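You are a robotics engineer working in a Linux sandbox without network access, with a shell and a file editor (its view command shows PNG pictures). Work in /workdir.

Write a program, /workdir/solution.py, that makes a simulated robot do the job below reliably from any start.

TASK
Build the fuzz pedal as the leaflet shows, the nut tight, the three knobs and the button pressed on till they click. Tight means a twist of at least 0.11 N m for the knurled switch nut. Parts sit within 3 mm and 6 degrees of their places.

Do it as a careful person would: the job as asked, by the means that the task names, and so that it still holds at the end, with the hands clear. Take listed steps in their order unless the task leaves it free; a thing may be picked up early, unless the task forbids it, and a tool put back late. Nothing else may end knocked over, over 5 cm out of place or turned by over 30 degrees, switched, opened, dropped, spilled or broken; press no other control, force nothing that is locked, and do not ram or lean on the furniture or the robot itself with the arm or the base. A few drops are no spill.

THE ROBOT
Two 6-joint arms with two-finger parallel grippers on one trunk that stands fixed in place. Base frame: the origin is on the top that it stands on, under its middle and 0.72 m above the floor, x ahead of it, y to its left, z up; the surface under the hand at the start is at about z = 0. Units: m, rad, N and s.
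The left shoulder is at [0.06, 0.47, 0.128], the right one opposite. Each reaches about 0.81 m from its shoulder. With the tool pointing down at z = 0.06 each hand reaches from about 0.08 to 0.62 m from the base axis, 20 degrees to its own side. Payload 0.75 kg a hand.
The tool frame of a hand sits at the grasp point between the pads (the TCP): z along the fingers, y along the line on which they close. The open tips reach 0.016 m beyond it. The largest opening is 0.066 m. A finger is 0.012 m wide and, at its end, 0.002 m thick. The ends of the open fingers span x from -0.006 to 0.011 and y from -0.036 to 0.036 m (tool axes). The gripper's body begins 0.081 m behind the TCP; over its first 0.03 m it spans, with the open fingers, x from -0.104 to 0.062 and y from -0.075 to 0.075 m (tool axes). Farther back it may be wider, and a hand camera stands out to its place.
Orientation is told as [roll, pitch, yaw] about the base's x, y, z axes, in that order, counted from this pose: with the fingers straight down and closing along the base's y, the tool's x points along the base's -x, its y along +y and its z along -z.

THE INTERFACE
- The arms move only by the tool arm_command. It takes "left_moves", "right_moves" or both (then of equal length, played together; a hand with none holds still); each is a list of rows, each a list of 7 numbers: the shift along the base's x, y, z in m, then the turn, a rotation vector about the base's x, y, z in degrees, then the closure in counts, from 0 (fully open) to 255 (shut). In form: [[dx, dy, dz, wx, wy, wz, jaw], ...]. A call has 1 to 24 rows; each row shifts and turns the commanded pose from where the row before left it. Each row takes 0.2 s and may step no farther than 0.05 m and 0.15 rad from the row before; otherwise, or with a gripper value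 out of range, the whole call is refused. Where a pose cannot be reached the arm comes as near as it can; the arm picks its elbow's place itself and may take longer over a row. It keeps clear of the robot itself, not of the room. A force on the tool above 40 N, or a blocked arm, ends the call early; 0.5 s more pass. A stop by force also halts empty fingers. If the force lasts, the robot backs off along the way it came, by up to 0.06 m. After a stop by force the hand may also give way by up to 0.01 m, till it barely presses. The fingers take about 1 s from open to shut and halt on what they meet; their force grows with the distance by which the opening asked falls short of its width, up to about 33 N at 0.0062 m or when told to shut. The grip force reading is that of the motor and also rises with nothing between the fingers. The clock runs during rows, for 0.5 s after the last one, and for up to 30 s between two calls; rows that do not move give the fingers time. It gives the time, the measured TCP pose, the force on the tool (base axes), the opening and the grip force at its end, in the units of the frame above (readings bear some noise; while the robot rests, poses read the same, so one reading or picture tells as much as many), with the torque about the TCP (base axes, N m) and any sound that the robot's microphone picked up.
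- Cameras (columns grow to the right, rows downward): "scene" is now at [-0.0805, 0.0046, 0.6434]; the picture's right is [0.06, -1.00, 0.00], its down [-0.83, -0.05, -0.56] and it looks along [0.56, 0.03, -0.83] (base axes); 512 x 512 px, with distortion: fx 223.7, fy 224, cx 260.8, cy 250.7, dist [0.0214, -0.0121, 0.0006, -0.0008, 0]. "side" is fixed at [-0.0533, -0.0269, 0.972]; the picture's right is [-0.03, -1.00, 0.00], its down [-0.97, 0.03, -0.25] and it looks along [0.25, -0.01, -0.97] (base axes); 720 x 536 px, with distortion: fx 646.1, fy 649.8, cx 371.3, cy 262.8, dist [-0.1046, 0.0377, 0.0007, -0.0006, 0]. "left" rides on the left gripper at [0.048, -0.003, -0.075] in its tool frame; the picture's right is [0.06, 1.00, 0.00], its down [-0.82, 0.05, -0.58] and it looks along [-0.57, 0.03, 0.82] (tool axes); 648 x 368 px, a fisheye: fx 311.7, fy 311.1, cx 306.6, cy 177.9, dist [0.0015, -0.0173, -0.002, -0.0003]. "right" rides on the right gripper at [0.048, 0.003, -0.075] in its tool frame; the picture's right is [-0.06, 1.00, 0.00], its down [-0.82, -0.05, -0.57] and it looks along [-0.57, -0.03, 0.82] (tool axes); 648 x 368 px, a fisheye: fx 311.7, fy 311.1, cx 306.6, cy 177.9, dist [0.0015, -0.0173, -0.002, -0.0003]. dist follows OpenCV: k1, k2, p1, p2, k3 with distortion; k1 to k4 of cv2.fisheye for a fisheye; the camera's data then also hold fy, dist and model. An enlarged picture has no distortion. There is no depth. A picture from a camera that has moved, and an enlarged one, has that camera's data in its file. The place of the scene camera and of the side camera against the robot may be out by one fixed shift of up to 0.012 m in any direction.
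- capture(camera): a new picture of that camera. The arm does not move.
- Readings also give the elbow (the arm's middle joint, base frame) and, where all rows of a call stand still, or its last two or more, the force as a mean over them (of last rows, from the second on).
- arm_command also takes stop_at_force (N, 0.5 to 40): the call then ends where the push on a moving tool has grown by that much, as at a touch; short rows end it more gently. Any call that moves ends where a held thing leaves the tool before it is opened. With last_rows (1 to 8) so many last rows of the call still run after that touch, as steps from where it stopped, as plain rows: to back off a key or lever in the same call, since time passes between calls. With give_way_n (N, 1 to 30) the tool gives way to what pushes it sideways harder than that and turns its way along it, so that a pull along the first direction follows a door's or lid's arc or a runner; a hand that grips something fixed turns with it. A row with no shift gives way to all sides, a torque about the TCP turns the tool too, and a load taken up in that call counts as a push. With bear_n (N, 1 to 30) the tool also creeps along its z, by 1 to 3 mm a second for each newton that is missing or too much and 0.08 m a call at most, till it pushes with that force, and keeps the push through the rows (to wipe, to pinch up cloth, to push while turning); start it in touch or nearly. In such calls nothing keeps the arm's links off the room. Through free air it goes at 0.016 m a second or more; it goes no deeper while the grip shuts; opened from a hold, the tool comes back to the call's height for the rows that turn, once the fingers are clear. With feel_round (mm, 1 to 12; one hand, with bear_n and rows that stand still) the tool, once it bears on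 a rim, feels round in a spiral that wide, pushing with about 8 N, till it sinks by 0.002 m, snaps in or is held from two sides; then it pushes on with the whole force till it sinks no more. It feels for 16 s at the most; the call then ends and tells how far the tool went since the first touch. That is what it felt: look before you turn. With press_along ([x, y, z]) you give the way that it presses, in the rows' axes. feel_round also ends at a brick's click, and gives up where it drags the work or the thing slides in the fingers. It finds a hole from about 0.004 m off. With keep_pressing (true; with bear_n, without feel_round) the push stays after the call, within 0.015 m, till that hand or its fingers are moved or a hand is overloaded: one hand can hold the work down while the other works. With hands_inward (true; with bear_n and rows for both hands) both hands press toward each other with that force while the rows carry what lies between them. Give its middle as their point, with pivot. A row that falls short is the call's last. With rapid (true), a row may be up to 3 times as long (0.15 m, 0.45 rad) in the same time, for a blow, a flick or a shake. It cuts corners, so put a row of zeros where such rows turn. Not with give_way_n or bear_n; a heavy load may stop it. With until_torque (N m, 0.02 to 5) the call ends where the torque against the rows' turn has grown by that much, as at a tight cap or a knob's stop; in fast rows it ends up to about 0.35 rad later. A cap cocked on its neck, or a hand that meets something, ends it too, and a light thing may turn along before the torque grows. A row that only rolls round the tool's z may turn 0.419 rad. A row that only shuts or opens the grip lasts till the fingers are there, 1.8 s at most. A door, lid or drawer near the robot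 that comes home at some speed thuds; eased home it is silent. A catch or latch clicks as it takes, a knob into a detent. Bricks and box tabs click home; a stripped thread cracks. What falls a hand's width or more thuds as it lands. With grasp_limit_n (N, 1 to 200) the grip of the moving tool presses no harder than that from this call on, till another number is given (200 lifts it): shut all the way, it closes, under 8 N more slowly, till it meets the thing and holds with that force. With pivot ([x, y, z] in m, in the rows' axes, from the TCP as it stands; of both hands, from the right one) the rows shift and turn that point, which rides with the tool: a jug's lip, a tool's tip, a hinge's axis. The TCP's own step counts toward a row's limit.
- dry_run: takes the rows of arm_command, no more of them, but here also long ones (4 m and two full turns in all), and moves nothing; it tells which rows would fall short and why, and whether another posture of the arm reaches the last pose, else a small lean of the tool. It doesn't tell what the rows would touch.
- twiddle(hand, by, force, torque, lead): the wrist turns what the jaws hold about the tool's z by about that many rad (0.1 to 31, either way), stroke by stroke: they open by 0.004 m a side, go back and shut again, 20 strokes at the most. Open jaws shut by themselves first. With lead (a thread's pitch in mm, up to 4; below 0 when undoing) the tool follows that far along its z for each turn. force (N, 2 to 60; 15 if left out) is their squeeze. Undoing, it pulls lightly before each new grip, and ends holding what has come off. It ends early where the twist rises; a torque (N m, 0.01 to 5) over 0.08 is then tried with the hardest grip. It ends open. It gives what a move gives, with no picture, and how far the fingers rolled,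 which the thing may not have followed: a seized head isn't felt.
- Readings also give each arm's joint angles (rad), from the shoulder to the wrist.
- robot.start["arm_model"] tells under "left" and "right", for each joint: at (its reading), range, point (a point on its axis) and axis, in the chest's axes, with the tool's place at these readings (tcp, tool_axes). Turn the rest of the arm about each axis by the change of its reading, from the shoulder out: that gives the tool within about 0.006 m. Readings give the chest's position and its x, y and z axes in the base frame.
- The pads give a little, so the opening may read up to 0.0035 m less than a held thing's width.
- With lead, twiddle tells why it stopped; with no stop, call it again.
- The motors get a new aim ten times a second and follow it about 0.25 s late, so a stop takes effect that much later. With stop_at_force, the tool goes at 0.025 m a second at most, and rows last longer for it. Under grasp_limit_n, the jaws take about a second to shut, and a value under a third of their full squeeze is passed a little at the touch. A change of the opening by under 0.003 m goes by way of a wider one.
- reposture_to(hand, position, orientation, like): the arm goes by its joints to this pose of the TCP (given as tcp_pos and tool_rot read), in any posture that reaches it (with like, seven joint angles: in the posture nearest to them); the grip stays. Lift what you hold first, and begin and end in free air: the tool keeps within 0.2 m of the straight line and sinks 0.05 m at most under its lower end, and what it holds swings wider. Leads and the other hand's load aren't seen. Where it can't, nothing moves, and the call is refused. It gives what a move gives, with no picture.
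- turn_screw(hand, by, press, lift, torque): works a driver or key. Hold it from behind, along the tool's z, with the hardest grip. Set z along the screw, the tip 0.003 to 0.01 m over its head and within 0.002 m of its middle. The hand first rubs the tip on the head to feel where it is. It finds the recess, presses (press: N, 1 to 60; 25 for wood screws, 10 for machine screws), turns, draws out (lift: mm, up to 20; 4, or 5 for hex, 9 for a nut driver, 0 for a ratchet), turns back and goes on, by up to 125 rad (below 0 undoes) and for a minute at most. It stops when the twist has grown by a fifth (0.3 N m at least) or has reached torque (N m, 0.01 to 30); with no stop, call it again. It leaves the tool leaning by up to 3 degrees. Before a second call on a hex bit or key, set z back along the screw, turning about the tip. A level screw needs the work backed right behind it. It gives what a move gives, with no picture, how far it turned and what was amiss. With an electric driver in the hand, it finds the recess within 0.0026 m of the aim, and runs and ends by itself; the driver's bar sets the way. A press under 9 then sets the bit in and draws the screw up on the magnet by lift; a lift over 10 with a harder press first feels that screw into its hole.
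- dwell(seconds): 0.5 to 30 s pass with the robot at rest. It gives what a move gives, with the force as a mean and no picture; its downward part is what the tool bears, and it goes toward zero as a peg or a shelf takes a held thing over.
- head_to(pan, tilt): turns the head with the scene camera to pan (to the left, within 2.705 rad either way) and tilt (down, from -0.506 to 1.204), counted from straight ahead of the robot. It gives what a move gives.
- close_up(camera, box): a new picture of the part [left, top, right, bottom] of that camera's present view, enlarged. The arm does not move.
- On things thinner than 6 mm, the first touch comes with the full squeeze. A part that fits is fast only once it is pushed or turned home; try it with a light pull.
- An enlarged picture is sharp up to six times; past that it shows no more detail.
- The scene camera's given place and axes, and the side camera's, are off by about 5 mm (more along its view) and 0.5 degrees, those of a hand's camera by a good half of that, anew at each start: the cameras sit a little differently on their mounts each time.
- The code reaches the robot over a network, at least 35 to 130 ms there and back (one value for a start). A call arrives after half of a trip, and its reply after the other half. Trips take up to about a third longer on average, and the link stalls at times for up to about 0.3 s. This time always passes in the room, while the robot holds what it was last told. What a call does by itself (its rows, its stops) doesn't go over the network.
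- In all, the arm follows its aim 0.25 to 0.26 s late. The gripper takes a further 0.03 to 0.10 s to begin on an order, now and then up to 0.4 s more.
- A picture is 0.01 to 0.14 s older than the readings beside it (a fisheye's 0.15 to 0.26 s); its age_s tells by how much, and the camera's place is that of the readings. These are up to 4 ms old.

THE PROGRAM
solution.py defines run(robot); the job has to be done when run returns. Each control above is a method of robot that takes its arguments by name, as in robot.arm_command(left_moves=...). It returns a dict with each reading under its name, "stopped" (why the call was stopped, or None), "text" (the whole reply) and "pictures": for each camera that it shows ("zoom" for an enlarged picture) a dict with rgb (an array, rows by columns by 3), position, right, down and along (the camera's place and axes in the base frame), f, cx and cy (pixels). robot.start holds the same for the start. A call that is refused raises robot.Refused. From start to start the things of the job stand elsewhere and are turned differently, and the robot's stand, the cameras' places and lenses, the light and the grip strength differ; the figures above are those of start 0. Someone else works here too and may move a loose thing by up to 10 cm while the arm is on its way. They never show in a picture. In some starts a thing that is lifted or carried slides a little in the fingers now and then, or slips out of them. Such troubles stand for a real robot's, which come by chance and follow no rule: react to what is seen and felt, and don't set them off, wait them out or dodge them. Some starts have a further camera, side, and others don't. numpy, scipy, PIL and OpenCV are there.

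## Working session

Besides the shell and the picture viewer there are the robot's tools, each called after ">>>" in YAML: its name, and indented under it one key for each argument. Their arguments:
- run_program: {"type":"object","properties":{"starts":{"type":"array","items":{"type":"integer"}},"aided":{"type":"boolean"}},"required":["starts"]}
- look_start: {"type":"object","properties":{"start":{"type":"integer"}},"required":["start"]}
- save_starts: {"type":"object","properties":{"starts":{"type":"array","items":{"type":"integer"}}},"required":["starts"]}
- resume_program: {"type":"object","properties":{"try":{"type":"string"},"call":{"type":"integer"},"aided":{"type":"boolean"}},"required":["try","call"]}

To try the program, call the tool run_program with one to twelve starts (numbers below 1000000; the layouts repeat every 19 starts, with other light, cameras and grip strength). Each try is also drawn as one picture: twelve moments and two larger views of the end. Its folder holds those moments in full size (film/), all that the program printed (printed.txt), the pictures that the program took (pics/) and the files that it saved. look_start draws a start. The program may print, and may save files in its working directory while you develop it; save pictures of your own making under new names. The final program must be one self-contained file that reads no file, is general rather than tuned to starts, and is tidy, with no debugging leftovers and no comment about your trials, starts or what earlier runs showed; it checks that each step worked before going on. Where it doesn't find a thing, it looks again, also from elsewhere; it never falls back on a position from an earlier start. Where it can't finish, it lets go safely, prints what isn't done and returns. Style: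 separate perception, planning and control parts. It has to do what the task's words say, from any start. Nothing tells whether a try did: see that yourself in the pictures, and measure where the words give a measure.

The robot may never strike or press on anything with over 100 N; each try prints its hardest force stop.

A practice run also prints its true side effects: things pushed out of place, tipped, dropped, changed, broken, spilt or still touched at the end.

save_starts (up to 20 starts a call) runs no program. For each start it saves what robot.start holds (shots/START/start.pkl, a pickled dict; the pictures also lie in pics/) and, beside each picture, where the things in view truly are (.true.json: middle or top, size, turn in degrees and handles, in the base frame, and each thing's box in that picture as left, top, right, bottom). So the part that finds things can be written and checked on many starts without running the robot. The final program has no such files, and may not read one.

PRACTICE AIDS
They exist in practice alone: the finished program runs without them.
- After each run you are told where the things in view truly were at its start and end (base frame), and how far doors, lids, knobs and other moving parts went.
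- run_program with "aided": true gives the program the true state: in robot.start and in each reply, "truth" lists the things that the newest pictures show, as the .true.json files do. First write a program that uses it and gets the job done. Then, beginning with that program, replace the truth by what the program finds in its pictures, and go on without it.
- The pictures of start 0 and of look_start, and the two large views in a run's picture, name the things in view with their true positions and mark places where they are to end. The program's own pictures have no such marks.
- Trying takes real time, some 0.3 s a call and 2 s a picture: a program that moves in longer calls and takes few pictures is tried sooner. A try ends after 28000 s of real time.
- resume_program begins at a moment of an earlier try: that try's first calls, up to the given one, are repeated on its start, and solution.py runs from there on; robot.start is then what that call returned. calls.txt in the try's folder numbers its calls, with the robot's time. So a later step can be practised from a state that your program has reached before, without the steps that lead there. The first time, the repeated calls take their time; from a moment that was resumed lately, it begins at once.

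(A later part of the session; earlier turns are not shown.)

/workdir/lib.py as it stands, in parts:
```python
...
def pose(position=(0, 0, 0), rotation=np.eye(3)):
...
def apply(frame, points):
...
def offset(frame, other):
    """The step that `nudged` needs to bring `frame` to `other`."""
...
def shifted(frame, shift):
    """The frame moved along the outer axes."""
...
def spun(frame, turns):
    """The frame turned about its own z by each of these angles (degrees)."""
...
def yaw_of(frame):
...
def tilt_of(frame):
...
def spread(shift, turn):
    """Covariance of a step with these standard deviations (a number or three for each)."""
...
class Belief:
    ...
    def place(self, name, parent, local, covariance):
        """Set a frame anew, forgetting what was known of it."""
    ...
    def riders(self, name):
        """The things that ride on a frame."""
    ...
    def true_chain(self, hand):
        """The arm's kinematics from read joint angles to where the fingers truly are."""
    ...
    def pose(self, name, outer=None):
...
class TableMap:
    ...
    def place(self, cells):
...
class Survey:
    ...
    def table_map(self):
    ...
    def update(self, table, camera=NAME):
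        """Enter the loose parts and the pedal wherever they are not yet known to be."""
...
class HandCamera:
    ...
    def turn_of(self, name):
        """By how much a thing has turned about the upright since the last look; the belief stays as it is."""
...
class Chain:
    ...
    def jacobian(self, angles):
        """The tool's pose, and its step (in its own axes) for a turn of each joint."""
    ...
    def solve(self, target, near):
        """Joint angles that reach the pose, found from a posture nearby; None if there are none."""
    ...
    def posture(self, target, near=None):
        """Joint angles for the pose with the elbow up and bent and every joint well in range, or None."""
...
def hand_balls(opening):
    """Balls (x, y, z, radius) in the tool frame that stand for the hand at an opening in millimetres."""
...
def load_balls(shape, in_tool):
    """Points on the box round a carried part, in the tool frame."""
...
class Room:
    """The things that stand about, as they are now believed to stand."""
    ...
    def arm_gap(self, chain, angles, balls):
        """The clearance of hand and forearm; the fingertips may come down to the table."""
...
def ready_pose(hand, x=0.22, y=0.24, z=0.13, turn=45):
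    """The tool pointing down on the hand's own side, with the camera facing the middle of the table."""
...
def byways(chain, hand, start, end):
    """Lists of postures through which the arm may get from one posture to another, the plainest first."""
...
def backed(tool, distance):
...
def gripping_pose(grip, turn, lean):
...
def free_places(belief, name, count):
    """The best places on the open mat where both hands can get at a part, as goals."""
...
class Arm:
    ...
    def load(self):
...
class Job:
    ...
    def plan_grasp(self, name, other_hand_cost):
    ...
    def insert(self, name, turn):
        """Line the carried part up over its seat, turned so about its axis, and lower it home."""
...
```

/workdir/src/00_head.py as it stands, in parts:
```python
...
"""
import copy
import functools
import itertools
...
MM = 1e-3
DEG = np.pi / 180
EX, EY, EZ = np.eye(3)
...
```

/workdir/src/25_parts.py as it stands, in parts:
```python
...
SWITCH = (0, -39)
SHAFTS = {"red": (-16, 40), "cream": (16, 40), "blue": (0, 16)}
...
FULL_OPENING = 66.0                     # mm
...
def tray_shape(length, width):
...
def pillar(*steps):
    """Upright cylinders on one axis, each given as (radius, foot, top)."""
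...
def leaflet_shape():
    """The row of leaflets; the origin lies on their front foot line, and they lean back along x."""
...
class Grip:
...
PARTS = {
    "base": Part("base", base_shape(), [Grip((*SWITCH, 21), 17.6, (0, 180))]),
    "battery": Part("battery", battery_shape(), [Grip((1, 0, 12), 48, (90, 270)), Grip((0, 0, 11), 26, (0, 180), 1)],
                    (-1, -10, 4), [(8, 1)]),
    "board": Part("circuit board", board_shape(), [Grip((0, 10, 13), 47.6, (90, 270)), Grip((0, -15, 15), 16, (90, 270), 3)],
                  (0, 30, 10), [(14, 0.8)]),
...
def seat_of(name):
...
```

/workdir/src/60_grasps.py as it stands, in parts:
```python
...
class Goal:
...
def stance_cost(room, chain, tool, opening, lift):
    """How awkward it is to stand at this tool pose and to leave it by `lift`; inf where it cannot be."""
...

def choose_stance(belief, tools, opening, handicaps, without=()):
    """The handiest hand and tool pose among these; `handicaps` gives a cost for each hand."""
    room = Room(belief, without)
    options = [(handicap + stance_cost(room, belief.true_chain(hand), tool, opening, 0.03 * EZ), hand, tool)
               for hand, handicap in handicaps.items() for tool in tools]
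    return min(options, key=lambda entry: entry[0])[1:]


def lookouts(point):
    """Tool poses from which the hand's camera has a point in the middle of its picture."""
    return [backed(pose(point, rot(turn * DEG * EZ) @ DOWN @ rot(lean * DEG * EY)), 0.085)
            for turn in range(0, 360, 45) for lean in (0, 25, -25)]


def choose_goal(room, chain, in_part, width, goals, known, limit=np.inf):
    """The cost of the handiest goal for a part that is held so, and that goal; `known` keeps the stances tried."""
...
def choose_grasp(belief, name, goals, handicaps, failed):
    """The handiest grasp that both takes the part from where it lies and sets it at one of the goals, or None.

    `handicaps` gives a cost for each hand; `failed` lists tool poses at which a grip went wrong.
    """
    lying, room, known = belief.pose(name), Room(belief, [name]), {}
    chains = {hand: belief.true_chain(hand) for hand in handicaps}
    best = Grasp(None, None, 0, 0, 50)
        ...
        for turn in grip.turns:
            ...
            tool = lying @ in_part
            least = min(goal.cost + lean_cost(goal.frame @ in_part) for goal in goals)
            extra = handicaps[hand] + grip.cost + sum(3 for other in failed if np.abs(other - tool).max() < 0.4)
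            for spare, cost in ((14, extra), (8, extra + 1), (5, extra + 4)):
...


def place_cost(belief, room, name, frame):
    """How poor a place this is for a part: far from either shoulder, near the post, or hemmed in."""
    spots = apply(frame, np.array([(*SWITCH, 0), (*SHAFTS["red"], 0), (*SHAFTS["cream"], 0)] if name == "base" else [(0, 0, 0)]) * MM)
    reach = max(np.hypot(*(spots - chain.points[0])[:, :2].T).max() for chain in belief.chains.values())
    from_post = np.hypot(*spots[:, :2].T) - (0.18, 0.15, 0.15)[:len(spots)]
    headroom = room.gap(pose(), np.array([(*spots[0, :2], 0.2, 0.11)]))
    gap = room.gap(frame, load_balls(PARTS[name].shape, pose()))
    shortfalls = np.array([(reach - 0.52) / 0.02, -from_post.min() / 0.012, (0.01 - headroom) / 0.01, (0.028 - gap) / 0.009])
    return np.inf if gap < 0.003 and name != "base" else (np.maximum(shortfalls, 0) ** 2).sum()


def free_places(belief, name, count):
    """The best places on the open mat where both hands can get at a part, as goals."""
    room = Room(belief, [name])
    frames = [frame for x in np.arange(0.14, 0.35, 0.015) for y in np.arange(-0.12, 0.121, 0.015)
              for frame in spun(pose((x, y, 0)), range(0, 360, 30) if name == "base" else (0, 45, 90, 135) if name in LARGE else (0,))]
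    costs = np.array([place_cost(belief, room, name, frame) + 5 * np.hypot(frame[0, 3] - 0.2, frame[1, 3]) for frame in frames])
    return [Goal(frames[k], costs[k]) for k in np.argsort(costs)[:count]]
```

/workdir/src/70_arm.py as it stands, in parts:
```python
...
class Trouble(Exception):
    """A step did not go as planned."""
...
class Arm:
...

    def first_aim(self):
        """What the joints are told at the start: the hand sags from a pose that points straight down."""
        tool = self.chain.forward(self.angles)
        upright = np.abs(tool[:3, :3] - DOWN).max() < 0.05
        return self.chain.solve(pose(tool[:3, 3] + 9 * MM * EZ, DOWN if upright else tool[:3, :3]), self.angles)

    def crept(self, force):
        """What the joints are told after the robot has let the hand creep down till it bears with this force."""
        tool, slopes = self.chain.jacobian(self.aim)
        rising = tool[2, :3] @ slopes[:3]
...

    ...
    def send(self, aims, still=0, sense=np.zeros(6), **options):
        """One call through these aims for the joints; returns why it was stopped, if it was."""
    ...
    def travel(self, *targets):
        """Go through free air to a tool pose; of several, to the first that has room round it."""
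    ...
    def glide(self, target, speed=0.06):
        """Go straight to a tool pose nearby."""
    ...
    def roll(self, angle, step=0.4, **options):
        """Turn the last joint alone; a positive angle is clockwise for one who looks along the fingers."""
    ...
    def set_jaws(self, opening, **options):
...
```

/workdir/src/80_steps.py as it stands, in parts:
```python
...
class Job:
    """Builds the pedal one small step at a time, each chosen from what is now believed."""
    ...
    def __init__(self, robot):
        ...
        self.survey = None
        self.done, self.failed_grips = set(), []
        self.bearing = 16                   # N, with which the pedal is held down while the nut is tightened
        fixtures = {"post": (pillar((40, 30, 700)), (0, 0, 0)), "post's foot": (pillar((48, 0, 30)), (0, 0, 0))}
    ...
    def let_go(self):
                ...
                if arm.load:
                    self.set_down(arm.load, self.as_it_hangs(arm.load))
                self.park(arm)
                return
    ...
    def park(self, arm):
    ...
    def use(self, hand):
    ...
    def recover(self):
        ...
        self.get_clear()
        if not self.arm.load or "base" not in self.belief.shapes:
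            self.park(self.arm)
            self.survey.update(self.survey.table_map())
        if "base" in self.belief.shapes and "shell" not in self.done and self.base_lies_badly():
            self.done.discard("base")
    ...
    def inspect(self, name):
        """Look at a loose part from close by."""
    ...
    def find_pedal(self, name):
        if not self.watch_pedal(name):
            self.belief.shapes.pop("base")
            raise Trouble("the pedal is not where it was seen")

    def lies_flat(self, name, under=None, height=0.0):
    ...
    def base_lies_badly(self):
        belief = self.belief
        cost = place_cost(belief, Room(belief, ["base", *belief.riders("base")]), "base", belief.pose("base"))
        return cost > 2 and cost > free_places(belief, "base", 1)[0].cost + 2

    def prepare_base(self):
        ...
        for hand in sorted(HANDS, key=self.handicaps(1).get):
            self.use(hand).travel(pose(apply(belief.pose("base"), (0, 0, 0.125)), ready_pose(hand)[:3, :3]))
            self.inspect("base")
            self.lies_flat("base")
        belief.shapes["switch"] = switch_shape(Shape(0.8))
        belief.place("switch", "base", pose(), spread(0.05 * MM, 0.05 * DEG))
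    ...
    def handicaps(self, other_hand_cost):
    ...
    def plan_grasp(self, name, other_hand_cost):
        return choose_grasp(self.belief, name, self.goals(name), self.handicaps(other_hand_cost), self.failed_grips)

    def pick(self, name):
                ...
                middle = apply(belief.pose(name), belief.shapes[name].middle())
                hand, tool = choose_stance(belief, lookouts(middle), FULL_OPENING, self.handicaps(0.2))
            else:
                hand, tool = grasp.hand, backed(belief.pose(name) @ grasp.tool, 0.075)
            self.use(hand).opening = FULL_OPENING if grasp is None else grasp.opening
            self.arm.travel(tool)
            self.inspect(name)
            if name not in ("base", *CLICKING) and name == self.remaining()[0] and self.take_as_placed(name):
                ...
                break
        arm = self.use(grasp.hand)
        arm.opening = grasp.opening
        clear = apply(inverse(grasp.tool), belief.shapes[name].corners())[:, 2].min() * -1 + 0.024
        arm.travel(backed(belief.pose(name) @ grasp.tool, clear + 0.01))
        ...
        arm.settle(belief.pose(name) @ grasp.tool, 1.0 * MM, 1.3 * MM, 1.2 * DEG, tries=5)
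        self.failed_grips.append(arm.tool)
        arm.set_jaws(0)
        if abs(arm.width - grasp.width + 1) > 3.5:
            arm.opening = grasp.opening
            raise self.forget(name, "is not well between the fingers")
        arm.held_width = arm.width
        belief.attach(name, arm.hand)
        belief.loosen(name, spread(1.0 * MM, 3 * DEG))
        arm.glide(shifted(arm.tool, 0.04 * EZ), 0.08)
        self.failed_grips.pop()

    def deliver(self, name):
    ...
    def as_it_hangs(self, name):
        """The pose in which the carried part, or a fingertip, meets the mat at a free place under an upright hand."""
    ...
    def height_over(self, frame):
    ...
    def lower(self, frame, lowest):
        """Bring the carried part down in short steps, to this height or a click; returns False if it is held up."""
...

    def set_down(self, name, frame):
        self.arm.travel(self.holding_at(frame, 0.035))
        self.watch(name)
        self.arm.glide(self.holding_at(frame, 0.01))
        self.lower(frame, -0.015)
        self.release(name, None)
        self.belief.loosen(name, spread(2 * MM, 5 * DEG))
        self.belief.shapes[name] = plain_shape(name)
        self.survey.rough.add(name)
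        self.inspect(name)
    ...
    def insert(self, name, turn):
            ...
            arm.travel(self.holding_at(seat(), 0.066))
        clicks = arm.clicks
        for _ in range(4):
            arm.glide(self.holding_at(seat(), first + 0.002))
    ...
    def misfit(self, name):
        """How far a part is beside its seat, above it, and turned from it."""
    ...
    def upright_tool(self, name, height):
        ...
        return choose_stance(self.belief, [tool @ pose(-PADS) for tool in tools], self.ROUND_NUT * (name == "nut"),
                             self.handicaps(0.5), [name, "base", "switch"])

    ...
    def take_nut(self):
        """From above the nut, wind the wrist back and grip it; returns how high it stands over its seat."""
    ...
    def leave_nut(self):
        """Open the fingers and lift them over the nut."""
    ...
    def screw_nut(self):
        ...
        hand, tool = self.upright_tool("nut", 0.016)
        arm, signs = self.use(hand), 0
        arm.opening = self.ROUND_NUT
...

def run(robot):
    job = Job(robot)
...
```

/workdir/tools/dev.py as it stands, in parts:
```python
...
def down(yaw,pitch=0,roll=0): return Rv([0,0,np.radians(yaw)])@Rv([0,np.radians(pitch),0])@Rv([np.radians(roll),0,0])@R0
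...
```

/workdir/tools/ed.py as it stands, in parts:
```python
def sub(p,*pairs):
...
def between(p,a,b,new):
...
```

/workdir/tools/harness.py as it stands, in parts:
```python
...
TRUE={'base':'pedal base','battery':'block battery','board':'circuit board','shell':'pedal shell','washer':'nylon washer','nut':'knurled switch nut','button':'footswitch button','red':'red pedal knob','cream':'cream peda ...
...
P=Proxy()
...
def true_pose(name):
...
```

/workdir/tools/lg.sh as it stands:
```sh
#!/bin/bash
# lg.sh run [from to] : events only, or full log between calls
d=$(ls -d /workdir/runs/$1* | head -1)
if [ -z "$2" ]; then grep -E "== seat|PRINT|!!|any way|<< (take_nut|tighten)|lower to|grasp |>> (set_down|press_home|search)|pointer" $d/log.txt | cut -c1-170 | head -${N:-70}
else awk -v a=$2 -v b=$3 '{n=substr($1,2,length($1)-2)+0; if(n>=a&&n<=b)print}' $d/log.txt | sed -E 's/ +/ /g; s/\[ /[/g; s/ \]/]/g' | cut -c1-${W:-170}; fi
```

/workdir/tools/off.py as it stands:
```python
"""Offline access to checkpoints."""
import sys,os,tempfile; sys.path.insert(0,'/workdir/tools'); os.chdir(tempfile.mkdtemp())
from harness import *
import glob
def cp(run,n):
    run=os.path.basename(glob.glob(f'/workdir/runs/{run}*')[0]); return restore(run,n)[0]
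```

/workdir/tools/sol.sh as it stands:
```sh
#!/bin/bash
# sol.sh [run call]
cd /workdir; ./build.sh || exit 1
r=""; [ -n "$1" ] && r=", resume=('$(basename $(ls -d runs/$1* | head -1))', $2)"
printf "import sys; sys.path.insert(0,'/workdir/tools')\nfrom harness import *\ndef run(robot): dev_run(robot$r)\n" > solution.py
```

```bash
cd /workdir && f() { W=150 tools/lg.sh "$@" | grep -v -e survey -e push | sed -E 's/ sd \[.*//; s/ F \[[^]]*\]//' ; }; echo S16; f 032_start16 17 22; echo S14; f 032_start14 83 86; echo S12; f 032_start12 17 62 | grep -v "t=.* [lr] 3 " | head -42; python3 - <<'E'
import pickle,glob
for n in (15,0,7):
    for p in glob.glob(f'/workdir/shots/{n}/start.pkl'):
        s=pickle.load(open(p,'rb')); print(n,[(s[h+'_tcp_pos'],s[h+'_tool_rot'],s[h+'_joint angles']) for h in('left','right')])
E
```

```text
S16
[17] == step base t=15
[17] >> prepare_base
[17] >> pick base
[17] grasp base None 0.4s
[18] t=32 l 3 [-3.1 -2.9 4.1] p [270.4 437.4 204.] Tz 0.0 w 66.1 0.0 
[19] t=37 r 19 [134.7 397.7 -87.9] p [401.8 -43.9 103.3] Tz 0.04 w 65.8 0.0 
[20] fit right 0.89 127 chi 4 f511 innov [2.4 -0.2 -6.1 -0.1 0.1 -0.2]
[20] >> recognise base
[21] fit base 0.83 324 chi 2 f430 innov [4. 10.3 -0.4 2.3 0.8 2.]
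[21] fit base 0.34 117 chi 1555 f430 innov [2.8 23.1 4.9 5.8 9.1 179.5]
[21] << recognise True
[21] grasp base None 0.3s
[21] !! trouble Trouble('the base cannot be taken as it seems to lie')
[21] PRINT the base cannot be taken as it seems to lie
[21] >> recover
[22] t=43 r 2 [-2.8 -0.4 2.5] p [402.2 -43.5 103.5] Tz 0.03 w 65.8 0.0 
S14
[83] fit battery 0.78 103 chi 5 f1411 innov [1. 0.2 -0.5 3.1 -0.3 -0.3]
[83] == seat battery clicked False [1.9 -0.1 -0.3 -0.3 -0.1 0.7] true [121.6 -208.1 -3.5 0. 0. 149.] tilt 0 True
[83] == step board t=145
[83] >> pick board
[83] grasp board ('right', 'cost 0.7 open 62 z in part', array([0., 0., -1.]), 'cam side', array([-0.9, -0.5])) 0.1s
[84] t=150 l 14 [19.8 189.5 113.6] p [247.7 201.4 207.5] Tz -0.01 w 53.6 0.1 
[85] t=154 l 16 [18.4 247.4 -7.8] p [265.1 450.1 203.] Tz 0.0 w 53.6 0.1 
[85] !! trouble Trouble('the right hand has no free way')
[85] PRINT the right hand has no free way
[85] >> recover
[86] t=155 r 2 [-1.7 0.8 0.4] p [275.7 -439.3 207.8] Tz 0.03 w 61.7 0.1 
S12
[17] == step base t=16
[17] >> prepare_base
[17] >> pick base
[17] grasp base ('left', 'cost 10.8 open 32 z in part', array([0., 0., -1.]), 'cam side', array([-0.4, 0.9])) 0.1s
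[18] t=35 l 15 [-137.4 -329.3 -90.7] p [136. 115.5 107.] Tz 0.05 w 32.1 0.0 
[19] fit left 0.94 151 chi 1 f511 innov [-2.1 0.2 1.2 0.4 -0.1 0.4]
[19] >> recognise base
[20] fit base 0.87 367 chi 6 f429 innov [-0.1 -10.5 -3. -4.9 0.8 -6.2]
[20] fit base 0.49 196 chi 1382 f429 innov [-2. -30.3 -0.2 -1.1 7.9 173.6]
[20] << recognise True
[20] grasp base ('left', 'cost 10.7 open 32 z in part', array([0., 0., -1.]), 'cam side', array([-0.3, 0.9])) 0.1s
[21] t=42 l 6 [3.6 2.4 -18.3] p [140.9 113.7 91.] Tz 0.09 w 32.1 0.1 
[22] fit left 0.92 147 chi 2 f511 innov [0. 0.1 0.1 0.4 0.2 0.5]
[23] fit base 0.80 333 chi 3 f656 innov [-0.6 1.8 1. 0. -0.2 -0.1]
[24] t=44 l 5 [-1. -0.8 -8.6] p [140.3 112.2 82.9] Tz 0.05 w 32.1 0.1 
[25] t=46 l 8 [4.8 1.5 -48.2] p [142.6 113.9 35.6] Tz 0.08 w 32.1 0.1 
[26] fit base 0.74 234 chi 14 f528 innov [0.5 5.7 0.8 0.4 -0.5 -0.7]
[28] t=49 l 1 [0. 0. 0.] p [138. 112.2 32.7] Tz -0.15 w 17.4 32.8 
[29] t=51 l 7 [1.7 -0.1 48.1] p [138.5 113.7 70.5] Tz -0.07 w 17.4 32.9 
[29] == step base t=51
[29] >> deliver base
[30] fit base 0.76 236 chi 0 f543 innov [-0.6 0.4 -0.1 0. 0.1 -0.]
[30] >> set_down base
[31] t=58 l 12 [28.8 -34.5 16.7] p [166.6 77.1 94.3] Tz 0.0 w 17.4 32.8 
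[32] t=62 l 14 [26.8 -35. -29.6] p [193.7 39.5 68.6] Tz -0.04 w 17.4 32.6 
[33] fit base 0.62 191 chi 2 f566 innov [-0.4 0.3 -0.7 0.4 -0.1 -0.1]
[34] t=64 l 7 [0.2 -0.9 -24.5] p [194.5 36.8 48.1] Tz 0.05 w 17.4 33.5 
[34] lower from [1.5 2.1 14.4 0.6 -0.5 0.2]
[36] lower to HELD -15.0 [2. 2.1 14.1 0.6 -0.4 -0.1]
[37] t=68 l 2 [0.7 -5.2 9.7] p [194.4 36.4 47.9] Tz 0.06 w 17.4 33.1 
[38] t=69 l 1 [0. 0. 0.] p [194.7 36.5 47.9] Tz 0.02 w 24.7 0.1 
[39] t=71 l 7 [0.7 0.8 52.1] p [194.6 39.5 89.5] Tz 0.01 w 24.7 0.0 
[39] >> recognise base
[40] fit base 0.81 325 chi 25 f552 innov [-1. -2.7 -3. -1.9 24. 2.5]
[40] fit base 0.28 111 chi 1259 f552 innov [1.8 7.6 4.8 13. -18.6 175.8]
[40] << recognise True
[40] == step base t=71
[40] >> prepare_base
[41] t=80 l 20 [8.1 -64.4 26.5] p [204.5 -26.1 126.6] Tz 0.04 w 24.7 0.1 
[42] fit base 0.74 268 chi 3 f1011 innov [-1.8 3.8 -1.1 0. 0.1 0.4]
[43] t=85 l 19 [20.1 507.4 83.] p [223.4 477.4 211.3] Tz -0.08 w 24.7 0.1 
[44] t=90 r 16 [-32.6 375.1 -76.8] p [241.8 -69.2 118.5] Tz -0.02 w 66.3 0.1 
15 [([0.2877, -0.0104, 0.2122], [0.016, 0.007, -0.005], [1.127, 0.862, 0.0, 0.248, 0.002, 2.049, 1.122]), ([0.3392, -0.4662, 0.3089], [-0.002, 0.012, 0.0], [0.014, -0.225, 0.0, 1.543, -0.002, 1.838, 0.012])]
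0 [([0.2886, -0.0031, 0.2117], [0.016, 0.007, -0.005], [1.121, 0.747, 0.0, 0.471, 0.0, 1.941, 1.115]), ([0.2885, -0.3031, 0.3172], [-0.009, 0.011, 0.002], [0.632, -0.204, 0.0, 1.494, 0.0, 1.866, 0.628])]
7 [([0.3717, 0.1892, 0.2133], [0.011, 0.01, -0.006], [0.733, 0.218, 0.0, 1.337, 0.0, 1.602, 0.728]), ([0.3395, -0.0962, 0.2128], [-0.012, 0.011, 0.002], [0.929, 0.4, 0.0, 1.066, 0.002, 1.693, 0.927])]
```

```bash
cd /workdir && python3 - <<'E'
import cv2,glob,numpy as np
ims=[cv2.imread(sorted(glob.glob(f'runs/032_start{n}/ov/*map.jpg'))[0])[60:620,130:900] for n in (12,14,16)]
cv2.imwrite('v/a.jpg',cv2.resize(np.hstack(ims),None,fx=.7,fy=.7,interpolation=cv2.INTER_AREA))
E
cat > /tmp/t.py <<'E'
import sys; sys.path.insert(0,'/workdir/tools')
from off import *
def who(B,chain,q,balls):
    out={}
    for n in B.shapes:
        if n in HANDS: continue
        R=Room(B,[m for m in B.shapes if m!=n]); g=R.arm_gap(chain,q,balls)
        if g<.012: out[n]=round(g*1e3)
    return out
job=cp('032_start12',29); B=job.belief
for g in free_places(B,'base',4): print(g.frame[:2,3]*1e3,round(yaw_of(g.frame)/DEG),round(g.cost,1),Room(B,['base']).gap(g.frame,load_balls(PARTS['base'].shape,pose()))*1e3)
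print('blue',B.pose('blue')[:3,3]*1e3)
job=cp('032_start14',83); B=job.belief; g=job.plan_grasp('board',.2); ch=B.true_chain('right')
for d in (0,.05,.075):
    q=ch.posture(backed(B.pose('board')@g.tool,d)); print(d,q,who(B,ch,q,hand_balls(62)))
a=job.arms['right']
for k,p in enumerate(byways(ch,'right',a.angles,q)):
    if k%5==0: gs=[Room(B).arm_gap(ch,x,hand_balls(62)) for x in p]; print(k,np.round(np.array(gs[-14:])*1e3))
job=cp('032_start16',17); B=job.belief; R=Room(B,['base'])
for h in HANDS:
  for turn in (0,90):
    row=[]
    for lean in (0,20,-20,30,-30,45,-45):
        t=B.pose('base')@gripping_pose(PARTS['base'].grips[0],turn,lean); q=B.true_chain(h).posture(t)
        row.append((lean,None if q is None else (round(q[2],1),who(B,B.true_chain(h),q,hand_balls(30)).get('microphone'))))
    print(h,turn,row)
E
python3 /tmp/t.py | sed 's/np.float64//g'
```

```text
[215.  15.] -120 9.9 -0.11902127692984925
[215.  15.] 60 10.4 -0.11902127692984925
[200.   0.] 120 10.4 -1.0098355552425262
[200.  15.] -150 10.4 -0.41935297948715894
blue [222.9   30.68   0.  ]
0 [ 0.99  0.6   1.38 -0.02  1.15  0.45] {'post': 12, "post's foot": 12, 'left foot': 12, 'right foot': 12, 'tray 0': 12, 'tray 1': 12, 'leaflets': 12, 'microphone': 12, 'shell': 12, 'base': 12, 'board': 7, 'battery': 12, 'button': 12, 'red': 12, 'blue': 12, 'washer': 12, 'cream': 12, 'nut': 12, 'switch': 12}
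0.05 [ 0.99  0.54  1.31 -0.02  1.29  0.45] {'microphone': 8}
0.075 [ 0.99  0.52  1.26 -0.02  1.36  0.45] {'microphone': -4}
0 [ 30.  28.   7. -14. -35. -55. -76. -55. -35. -30. -33. -28. -20.  -4.]
5 [ 29.  25.  12.   1.  -8. -12. -11.  -5.  -4.  -4.  -4.  -4.  -4.  -4.]
10 [30. 30. 30. 30. 19.  6. -5. -5. -4. -4. -4. -4. -4. -4.]
15 [  9.  -2.  -9. -13. -11.  -5.  -5.  -5.  -4.  -4.  -4.  -4.  -4.  -4.]
20 [ 30.  30.  30.  30.  24.  20.  18.  16.   5.  -4. -10. -12. -10.  -4.]
25 [30. 30. 30. 30. 30. 19.  6. -5. -4. -4. -4. -4. -4. -4.]
left 0 [(0, None), (20, None), (-20, None), (30, None), (-30, None), (45, ((0.9), None)), (-45, None)]
left 90 [(0, None), (20, None), (-20, None), (30, None), (-30, None), (45, ((0.8), None)), (-45, None)]
right 0 [(0, None), (20, None), (-20, ((1.1), -58)), (30, None), (-30, ((1.2), -42)), (45, None), (-45, ((1.4), -8))]
right 90 [(0, None), (20, ((1.0), None)), (-20, None), (30, ((1.2), None)), (-30, None), (45, ((1.3), None)), (-45, None)]
```

View /workdir/v/a.jpg

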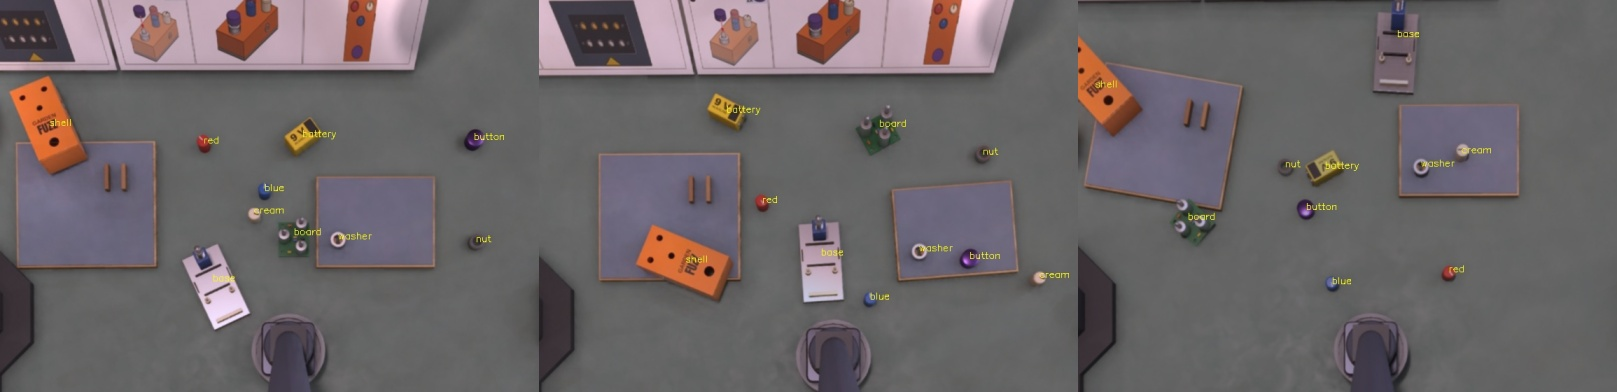

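```bash
cd /workdir && cat > /tmp/e.py <<'E'
import sys; sys.path.insert(0,'/workdir/tools')
from ed import *
between('src/70_arm.py','    def first_aim(','    def crept(','''    def first_aim(self):
        """What the joints are told at the start: the hand sags from a pose that points straight down."""
        tool, slopes = self.chain.jacobian(self.angles)
        told = pose(tool[:3, 3] + 9 * MM * EZ, DOWN if np.abs(tool[:3, :3] - DOWN).max() < 0.05 else tool[:3, :3])
        weights = np.array([1, 1, 1, 10, 10, 10])       # a stretched arm cannot have both, and the turn matters more
        slopes, error = weights[:, None] * slopes, weights * offset(tool, told)
        return self.angles + np.linalg.solve(slopes.T @ slopes + 0.05 ** 2 * np.eye(6), slopes.T @ error)

''')
sub('src/25_parts.py',("[Grip((*SWITCH, 21), 17.6, (0, 180))]","[Grip((*SWITCH, 21), 17.6, (0, 180)), Grip((*SWITCH, 21), 17.6, (90, 270), 4)]"))
between('src/60_grasps.py','def choose_stance(','def lookouts(','''def choose_stance(belief, tools, opening, handicaps, without=()):
    """The cost, hand and tool pose of the handiest stance among these; `handicaps` gives a cost for each hand."""
    room = Room(belief, without)
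    options = [(handicap + stance_cost(room, belief.true_chain(hand), tool, opening, 0.03 * EZ), hand, tool)
               for hand, handicap in handicaps.items() for tool in tools]
    return min(options, key=lambda entry: entry[0])


''')
between('src/60_grasps.py','def place_cost(',None,'''def place_cost(belief, room, name, frame):
    """How poor a place this is for a part (far from a shoulder, near the post, hemmed in), and its clearance."""
    spots = apply(frame, np.array([(*SWITCH, 0), (*SHAFTS["red"], 0), (*SHAFTS["cream"], 0)] if name == "base" else [(0, 0, 0)]) * MM)
    near, far = sorted(np.hypot(*(spots - chain.points[0])[:, :2].T).max() for chain in belief.chains.values())
    if name == "base":      # what only the far hand reaches can be passed across by way of the mat
        far = min(far, 0.585)
    from_post = np.hypot(*spots[:, :2].T) - (0.18, 0.15, 0.15)[:len(spots)]
    headroom = room.gap(pose(), np.array([(*spot[:2], 0.2, radius) for spot, radius in zip(spots, (0.11, 0.08, 0.08))]))
    gap = room.gap(frame, load_balls(PARTS[name].shape, pose()))
    shortfalls = (near - 0.52) / 0.02, (far - 0.52) / 0.02, -from_post.min() / 0.012, (0.01 - headroom) / 0.01, (0.028 - gap) / 0.009
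    return (np.maximum(shortfalls, 0) ** 2).sum(), gap


def free_places(belief, name, count):
    """The best places on the open mat where the hands can get at a part, as goals."""
    room, goals = Room(belief, [name, *belief.riders(name)]), []
    turns = range(0, 360, 30) if name == "base" else (0, 45, 90, 135) if name in LARGE else (0,)
    for x, y in itertools.product(np.arange(0.125, 0.37, 0.015), np.arange(-0.18, 0.181, 0.015)):
        if room.gap(pose((x, y, 0)), np.zeros((1, 4))) > 0.015:
            for frame in spun(pose((x, y, 0)), turns):
                cost, gap = place_cost(belief, room, name, frame)
                goals.append(Goal(frame, cost + 5 * np.hypot(x - 0.2, y) + 100 * (gap < 7 * MM)))
    return sorted(goals, key=lambda goal: goal.cost)[:count]


''')
sub('src/60_grasps.py',
("`failed` lists tool poses at which a grip went wrong.","`failed` lists the grasps of this part that went wrong."),
("sum(3 for other in failed if np.abs(other - tool).max() < 0.4)","sum(3 for other in failed if other.hand == hand and np.abs(other.tool - in_part).max() < 0.4)"))
sub('src/80_steps.py',
("        self.done, self.failed_grips = set(), []\n","        self.done, self.failed_grasps = set(), {name: [] for name in PARTS}\n        self.survey_due = False             # whether the table is not as it was last seen\n        self.tight_signs = 0\n"),
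("self.handicaps(other_hand_cost), self.failed_grips)","self.handicaps(other_hand_cost), self.failed_grasps[name])"),
("self.set_down(arm.load, self.as_it_hangs(arm.load))\n                self.park(arm)","self.set_down(arm.load, self.as_it_hangs(arm.load), anyhow=True)\n                self.park(arm)"),
('''        if not self.arm.load or "base" not in self.belief.shapes:
            self.park(self.arm)
            self.survey.update(self.survey.table_map())
''','''        if self.survey_due or not self.arm.load:
            self.park(self.arm)
            self.survey.update(self.survey.table_map())
            self.survey_due = False
'''),
('''            self.belief.shapes.pop("base")
''','''            self.belief.shapes.pop("base")
            self.survey_due = True
'''),
('''        cost = place_cost(belief, Room(belief, ["base", *belief.riders("base")]), "base", belief.pose("base"))
        return cost > 2 and cost > free_places(belief, "base", 1)[0].cost + 2
''','''        cost = place_cost(belief, Room(belief, ["base", *belief.riders("base")]), "base", belief.pose("base"))[0]
        return tilt_of(belief.pose("base")) > 7 * DEG or (cost > 2 and cost > free_places(belief, "base", 1)[0].cost + 2.5)
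'''),
('''            self.use(hand).travel(pose(apply(belief.pose("base"), (0, 0, 0.125)), ready_pose(hand)[:3, :3]))
            self.inspect("base")
            self.lies_flat("base")
''','''            cost, _, tool = choose_stance(belief, lookouts(apply(belief.pose("base"), (0, 0, 0.04))), FULL_OPENING, {hand: 0})
            if cost < 10:
                self.use(hand).travel(tool)
                self.inspect("base")
                if tilt_of(belief.pose("base")) > 7 * DEG:
                    return
                self.lies_flat("base")
'''),
('''                hand, tool = choose_stance(belief, lookouts(middle), FULL_OPENING, self.handicaps(0.2))
            else:
                hand, tool = grasp.hand, backed(belief.pose(name) @ grasp.tool, 0.075)
            self.use(hand).opening = FULL_OPENING if grasp is None else grasp.opening
            self.arm.travel(tool)
''','''                _, hand, *tools = choose_stance(belief, lookouts(middle), FULL_OPENING, self.handicaps(0.2))
            else:
                hand, tools = grasp.hand, [backed(belief.pose(name) @ grasp.tool, back) for back in (0.075, 0.06, 0.045)]
            self.use(hand).opening = FULL_OPENING if grasp is None else grasp.opening
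            with self.trying(name, grasp):
                self.arm.travel(*tools)
'''),
('''                break
        arm = self.use(grasp.hand)
''','''                break
        with self.trying(name, grasp):
            self.take(name, grasp)

    @contextlib.contextmanager
    def trying(self, name, grasp):
        """Remember a grasp as one to avoid if trouble comes of it."""
        try:
            yield
        except Trouble:
            self.failed_grasps[name] += [grasp] if grasp else []
            raise

    def take(self, name, grasp):
        arm, belief = self.use(grasp.hand), self.belief
'''),
("        self.failed_grips.append(arm.tool)\n",""),("        self.failed_grips.pop()\n",""),
('''    def set_down(self, name, frame):
''','''    def set_down(self, name, frame, anyhow=False):
'''),
('''        self.lower(frame, -0.015)
''','''        self.lower(frame, -0.015)
        if self.height_over(frame) > 8 * MM and not anyhow:
            self.survey_due = True
            raise Trouble(f"something lies where the {PARTS[name].label} was to go")
'''),
('''                             self.handicaps(0.5), [name, "base", "switch"])''','''                             self.handicaps(0.5), [name, "base", "switch"])[1:]'''),
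('''        clicks = arm.clicks
        for _ in range(4):''','''        clicks, self.tight_signs = arm.clicks, 0
        for _ in range(4):'''),
('''        arm.set_jaws(0)
        self.check_nut_grip()
        return self.misfit("nut")[1]

    def check_nut_grip(self):
        if abs(self.arm.width - PARTS["nut"].grips[0].width + 1.5) > 2.5:
            raise Trouble("the nut is not well between the fingers")
''','''        arm.set_jaws(0)
        if not self.grips_nut():
            raise Trouble("the nut is not well between the fingers")
        return self.misfit("nut")[1]

    def grips_nut(self):
        return abs(self.arm.width - PARTS["nut"].grips[0].width + 1.5) < 2.5
'''))
between('src/80_steps.py','        arm, signs = self.use(hand), 0','def run(robot)','''        arm, expected = self.use(hand), np.inf
        arm.opening = self.ROUND_NUT
        arm.travel(backed(tool, 0.025))
        for _ in range(18):
            gap = self.take_nut()
            way = min(gap, expected)
            if way > 1.0 * MM:
                arm.roll(min(5.4, 2 * np.pi * (way - 0.3 * MM) / self.PITCH), bear_n=3)
            else:
                self.tight_signs += int(self.tighten()) + int(gap < -0.2 * MM)
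            expected = gap - 0.6 * self.PITCH
            self.leave_nut()
            if self.tight_signs >= 3:
                self.done.add("nut")
                arm.glide(shifted(arm.tool, 0.03 * EZ))
                self.find_pedal("nut")
                return
        raise Trouble("the nut does not run down")

    def tighten(self):
        """One stroke in short steps, bearing down so that the pedal stays put; returns whether the nut held fast.

        Where it does, the twist rises till the pedal turns along or the pads roll off the nut.
        """
        arm, bearing = self.arm, {"bear_n": self.bearing, "keep_pressing": True}
        arm.send([], still=8, **bearing)
        twists, fast = [0.0], False
        while not fast and len(twists) < 15:
            before = arm.tool
            stopped = arm.roll(0.3, 0.06, **bearing)
            twists.append(arm.torque[2])
            if stopped or not self.grips_nut() or np.hypot(*(arm.tool - before)[:2, 3]) > 2 * MM:
                fast = max(twists[-2:]) > 0.23
                break
            lasting = np.mean(twists[-2:])
            fast = lasting > 0.3
            if not fast and lasting > 0.18 and arm.camera.turn_of("shell") > 8 * DEG:
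                fast, self.bearing = lasting > 0.23, min(self.bearing + 4, 28)
                break
        if self.grips_nut():
            arm.send([], still=3, bear_n=2)
        return fast


''')
sub('src/00_head.py',("import copy\n","import contextlib\nimport copy\n"))
E
python3 /tmp/e.py && tools/sol.sh; ls shots | tr '\n' ' '; cat > tools/t_plan.py <<'E'
from off import *
import json
class R:
    Refused=RuntimeError
def make(n):
    r=R(); r.start=pickle.load(open(f'/workdir/shots/{n}/start.pkl','rb')); P.truth={}
    for f in glob.glob(f'/workdir/shots/{n}/pics/*.true.json'):
        d=json.load(open(f))
        for t in d if isinstance(d,list) else d.get('things',d.values()):
            if isinstance(t,dict) and 'name' in t: P.truth[t['name']]=t
    job=Job(r); B=job.belief; ex=spread(.1*MM,.01*DEG)
    for m in PARTS:
        if TRUE[m] in P.truth: B.shapes[m]=PARTS[m].shape; B.place(m,None,true_pose(m)[0],ex)
        else: print('no',m)
    for m,k,sh in(('tray 0','knob board',tray_shape(170,130)),('tray 1','case board',tray_shape(200,180))):
        t=P.truth[k]; B.shapes[m]=sh; B.place(m,None,pose([*t['centre'][:2],0],rot(EZ*t['yaw']*DEG)),ex)
    B.shapes['microphone']=pillar((38,212,350),(35,350,480)); B.place('microphone',None,pose([*P.truth['boom microphone']['centre'][:2],0]),ex)
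    B.shapes['leaflets']=leaflet_shape(); B.place('leaflets',None,pose([P.truth['pedal leaflet']['centre'][0]-.06,0,0]),ex)
    class S: rough=set()
    job.survey=S(); return job
if __name__=='__main__':
  for n in map(int,sys.argv[1:]):
    job=make(n); B=job.belief; t=time.time()
    now=place_cost(B,Room(B,['base']),'base',B.pose('base'))[0]; g=free_places(B,'base',1)[0]; dt=time.time()-t
    bad=job.base_lies_badly(); out=f'{n:2d} now {now:5.1f} best {g.cost:5.1f} at {(g.frame[:2,3]*1e3).round().astype(int)} {dt:.0f}s '
    if bad:
        gr=job.plan_grasp('base',.2); out+='NONE' if gr is None else f'{gr.hand[0]}{gr.cost:.0f}'
        if gr: g=choose_goal(Room(B,['base']),B.true_chain(gr.hand),gr.tool,18,job.goals('base'),{})[1]
        B.place('base',None,g.frame,spread(.1*MM,.01*DEG))
    job.done.add('base'); out+=' |'
    for m in list(PARTS)[1:]:
        if m in B.shapes:
            gr=job.plan_grasp(m,.2)
            if gr is None: out+=f' {m[:3]}:NONE'
            else:
                goal=choose_goal(Room(B,[m]),B.true_chain(gr.hand),gr.tool,gr.width,job.goals(m),{})[1]
                out+=f" {m[:3]}:{gr.hand[0]}{gr.cost:.0f}{'' if goal.is_seat else '*'}"
        B.shapes[m]=PARTS[m].shape; B.place(m,'base',seat_of(m),spread(.1*MM,.01*DEG)); job.done.add(m)
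    print(out,flush=True)
E
(python3 tools/t_plan.py 0 1 2 3 4 5 6 7 8 9 > /tmp/o1 2>&1 & python3 tools/t_plan.py 10 11 12 13 14 15 16 17 18 > /tmp/o2 2>&1; wait); cat /tmp/o1 /tmp/o2
```

```text
0 1 10 11 12 13 14 15 16 17 18 2 3 4 5 6 7 8 9  0 now   2.9 best   0.0 at [200   0] 3s r0 | bat:l2 boa:l0 she:l1 was:r1 nut:r1 red:r1 cre:l2 blu:r1 but:l1
 1 now  10.6 best   1.4 at [260  15] 3s l2 | bat:l2 boa:l0 she:l1 was:r2 nut:r7 red:l6 cre:r2 blu:r2 but:l1
 2 now  72.7 best   3.6 at [170 -15] 3s r5 | bat:l2 boa:l0 she:l1 was:r0 nut:l2 red:l0 cre:r1 blu:r2 but:r0
 3 now  21.9 best   0.0 at [200   0] 3s r1 | bat:l2 boa:l0 she:l1 was:r1 nut:l1 red:r3 cre:r1 blu:r1 but:r0
 4 now   4.2 best   0.1 at [200  15] 3s l0 | bat:l2 boa:l1 she:l2 was:r1 nut:r5 red:r1 cre:r1 blu:r1 but:r1
 5 now   7.4 best   0.3 at [200  15] 2s l0 | bat:l1 boa:l4 she:l0 was:r2 nut:r1 red:r1 cre:r3 blu:r2 but:r3
 6 now  10.6 best   0.4 at [230  15] 3s l1 | bat:l1 boa:l1 she:l0 was:r2 nut:l2 red:r0 cre:r1 blu:r3 but:r3
 7 now   1.9 best   0.1 at [200  15] 3s  | bat:l1 boa:l1 she:l0 was:r2 nut:l2 red:l0 cre:r2 blu:r3 but:r6
 8 now  10.7 best   1.4 at [170   0] 2s l2 | bat:l1 boa:l1 she:l0 was:r1 nut:l0 red:r5 cre:l3 blu:r1 but:r1
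 9 now  10.6 best   0.1 at [200  15] 3s l1 | bat:l1 boa:l2 she:l0 was:r1 nut:r2 red:r0 cre:r1 blu:r1 but:r3
10 now  10.6 best   0.8 at [245  15] 4s l1 | bat:l2 boa:l0 she:l1 was:r2 nut:l1 red:r1 cre:r6 blu:r2 but:l1
Traceback (most recent call last):
  File "/workdir/tools/t_plan.py", line 23, in <module>
    job=make(n); B=job.belief; t=time.time()
  File "/workdir/tools/t_plan.py", line 18, in make
    B.shapes['leaflets']=leaflet_shape(); B.place('leaflets',None,pose([P.truth['pedal leaflet']['centre'][0]-.06,0,0]),ex)
                                                                        ~~~~~~~^^^^^^^^^^^^^^^^^
KeyError: 'pedal leaflet'
```

```bash
cd /workdir; ls; wc -l src/*; cat build.sh; cat tools/sol.sh; cat solution.py | head -30
```

```text
__pycache__
build.sh
lib.py
pics
runs
shots
solution.py
src
start0
tools
v
    25 src/00_head.py
    94 src/10_geometry.py
   130 src/20_shape.py
   218 src/25_parts.py
   231 src/30_fit.py
   115 src/35_belief.py
   259 src/40_survey.py
   188 src/45_eyes.py
    87 src/50_kinematics.py
    99 src/55_room.py
   124 src/60_grasps.py
   227 src/70_arm.py
   572 src/80_steps.py
  2369 total
#!/bin/bash
cd /workdir; cat src/*.py > lib.py; python3 -c "import lib" && if [ "$1" = s ]; then cp lib.py solution.py; fi
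#!/bin/bash
# sol.sh [run call]
cd /workdir; ./build.sh || exit 1
r=""; [ -n "$1" ] && r=", resume=('$(basename $(ls -d runs/$1* | head -1))', $2)"
printf "import sys; sys.path.insert(0,'/workdir/tools')\nfrom harness import *\ndef run(robot): dev_run(robot$r)\n" > solution.py
import sys; sys.path.insert(0,'/workdir/tools')
from harness import *
def run(robot): dev_run(robot)
```

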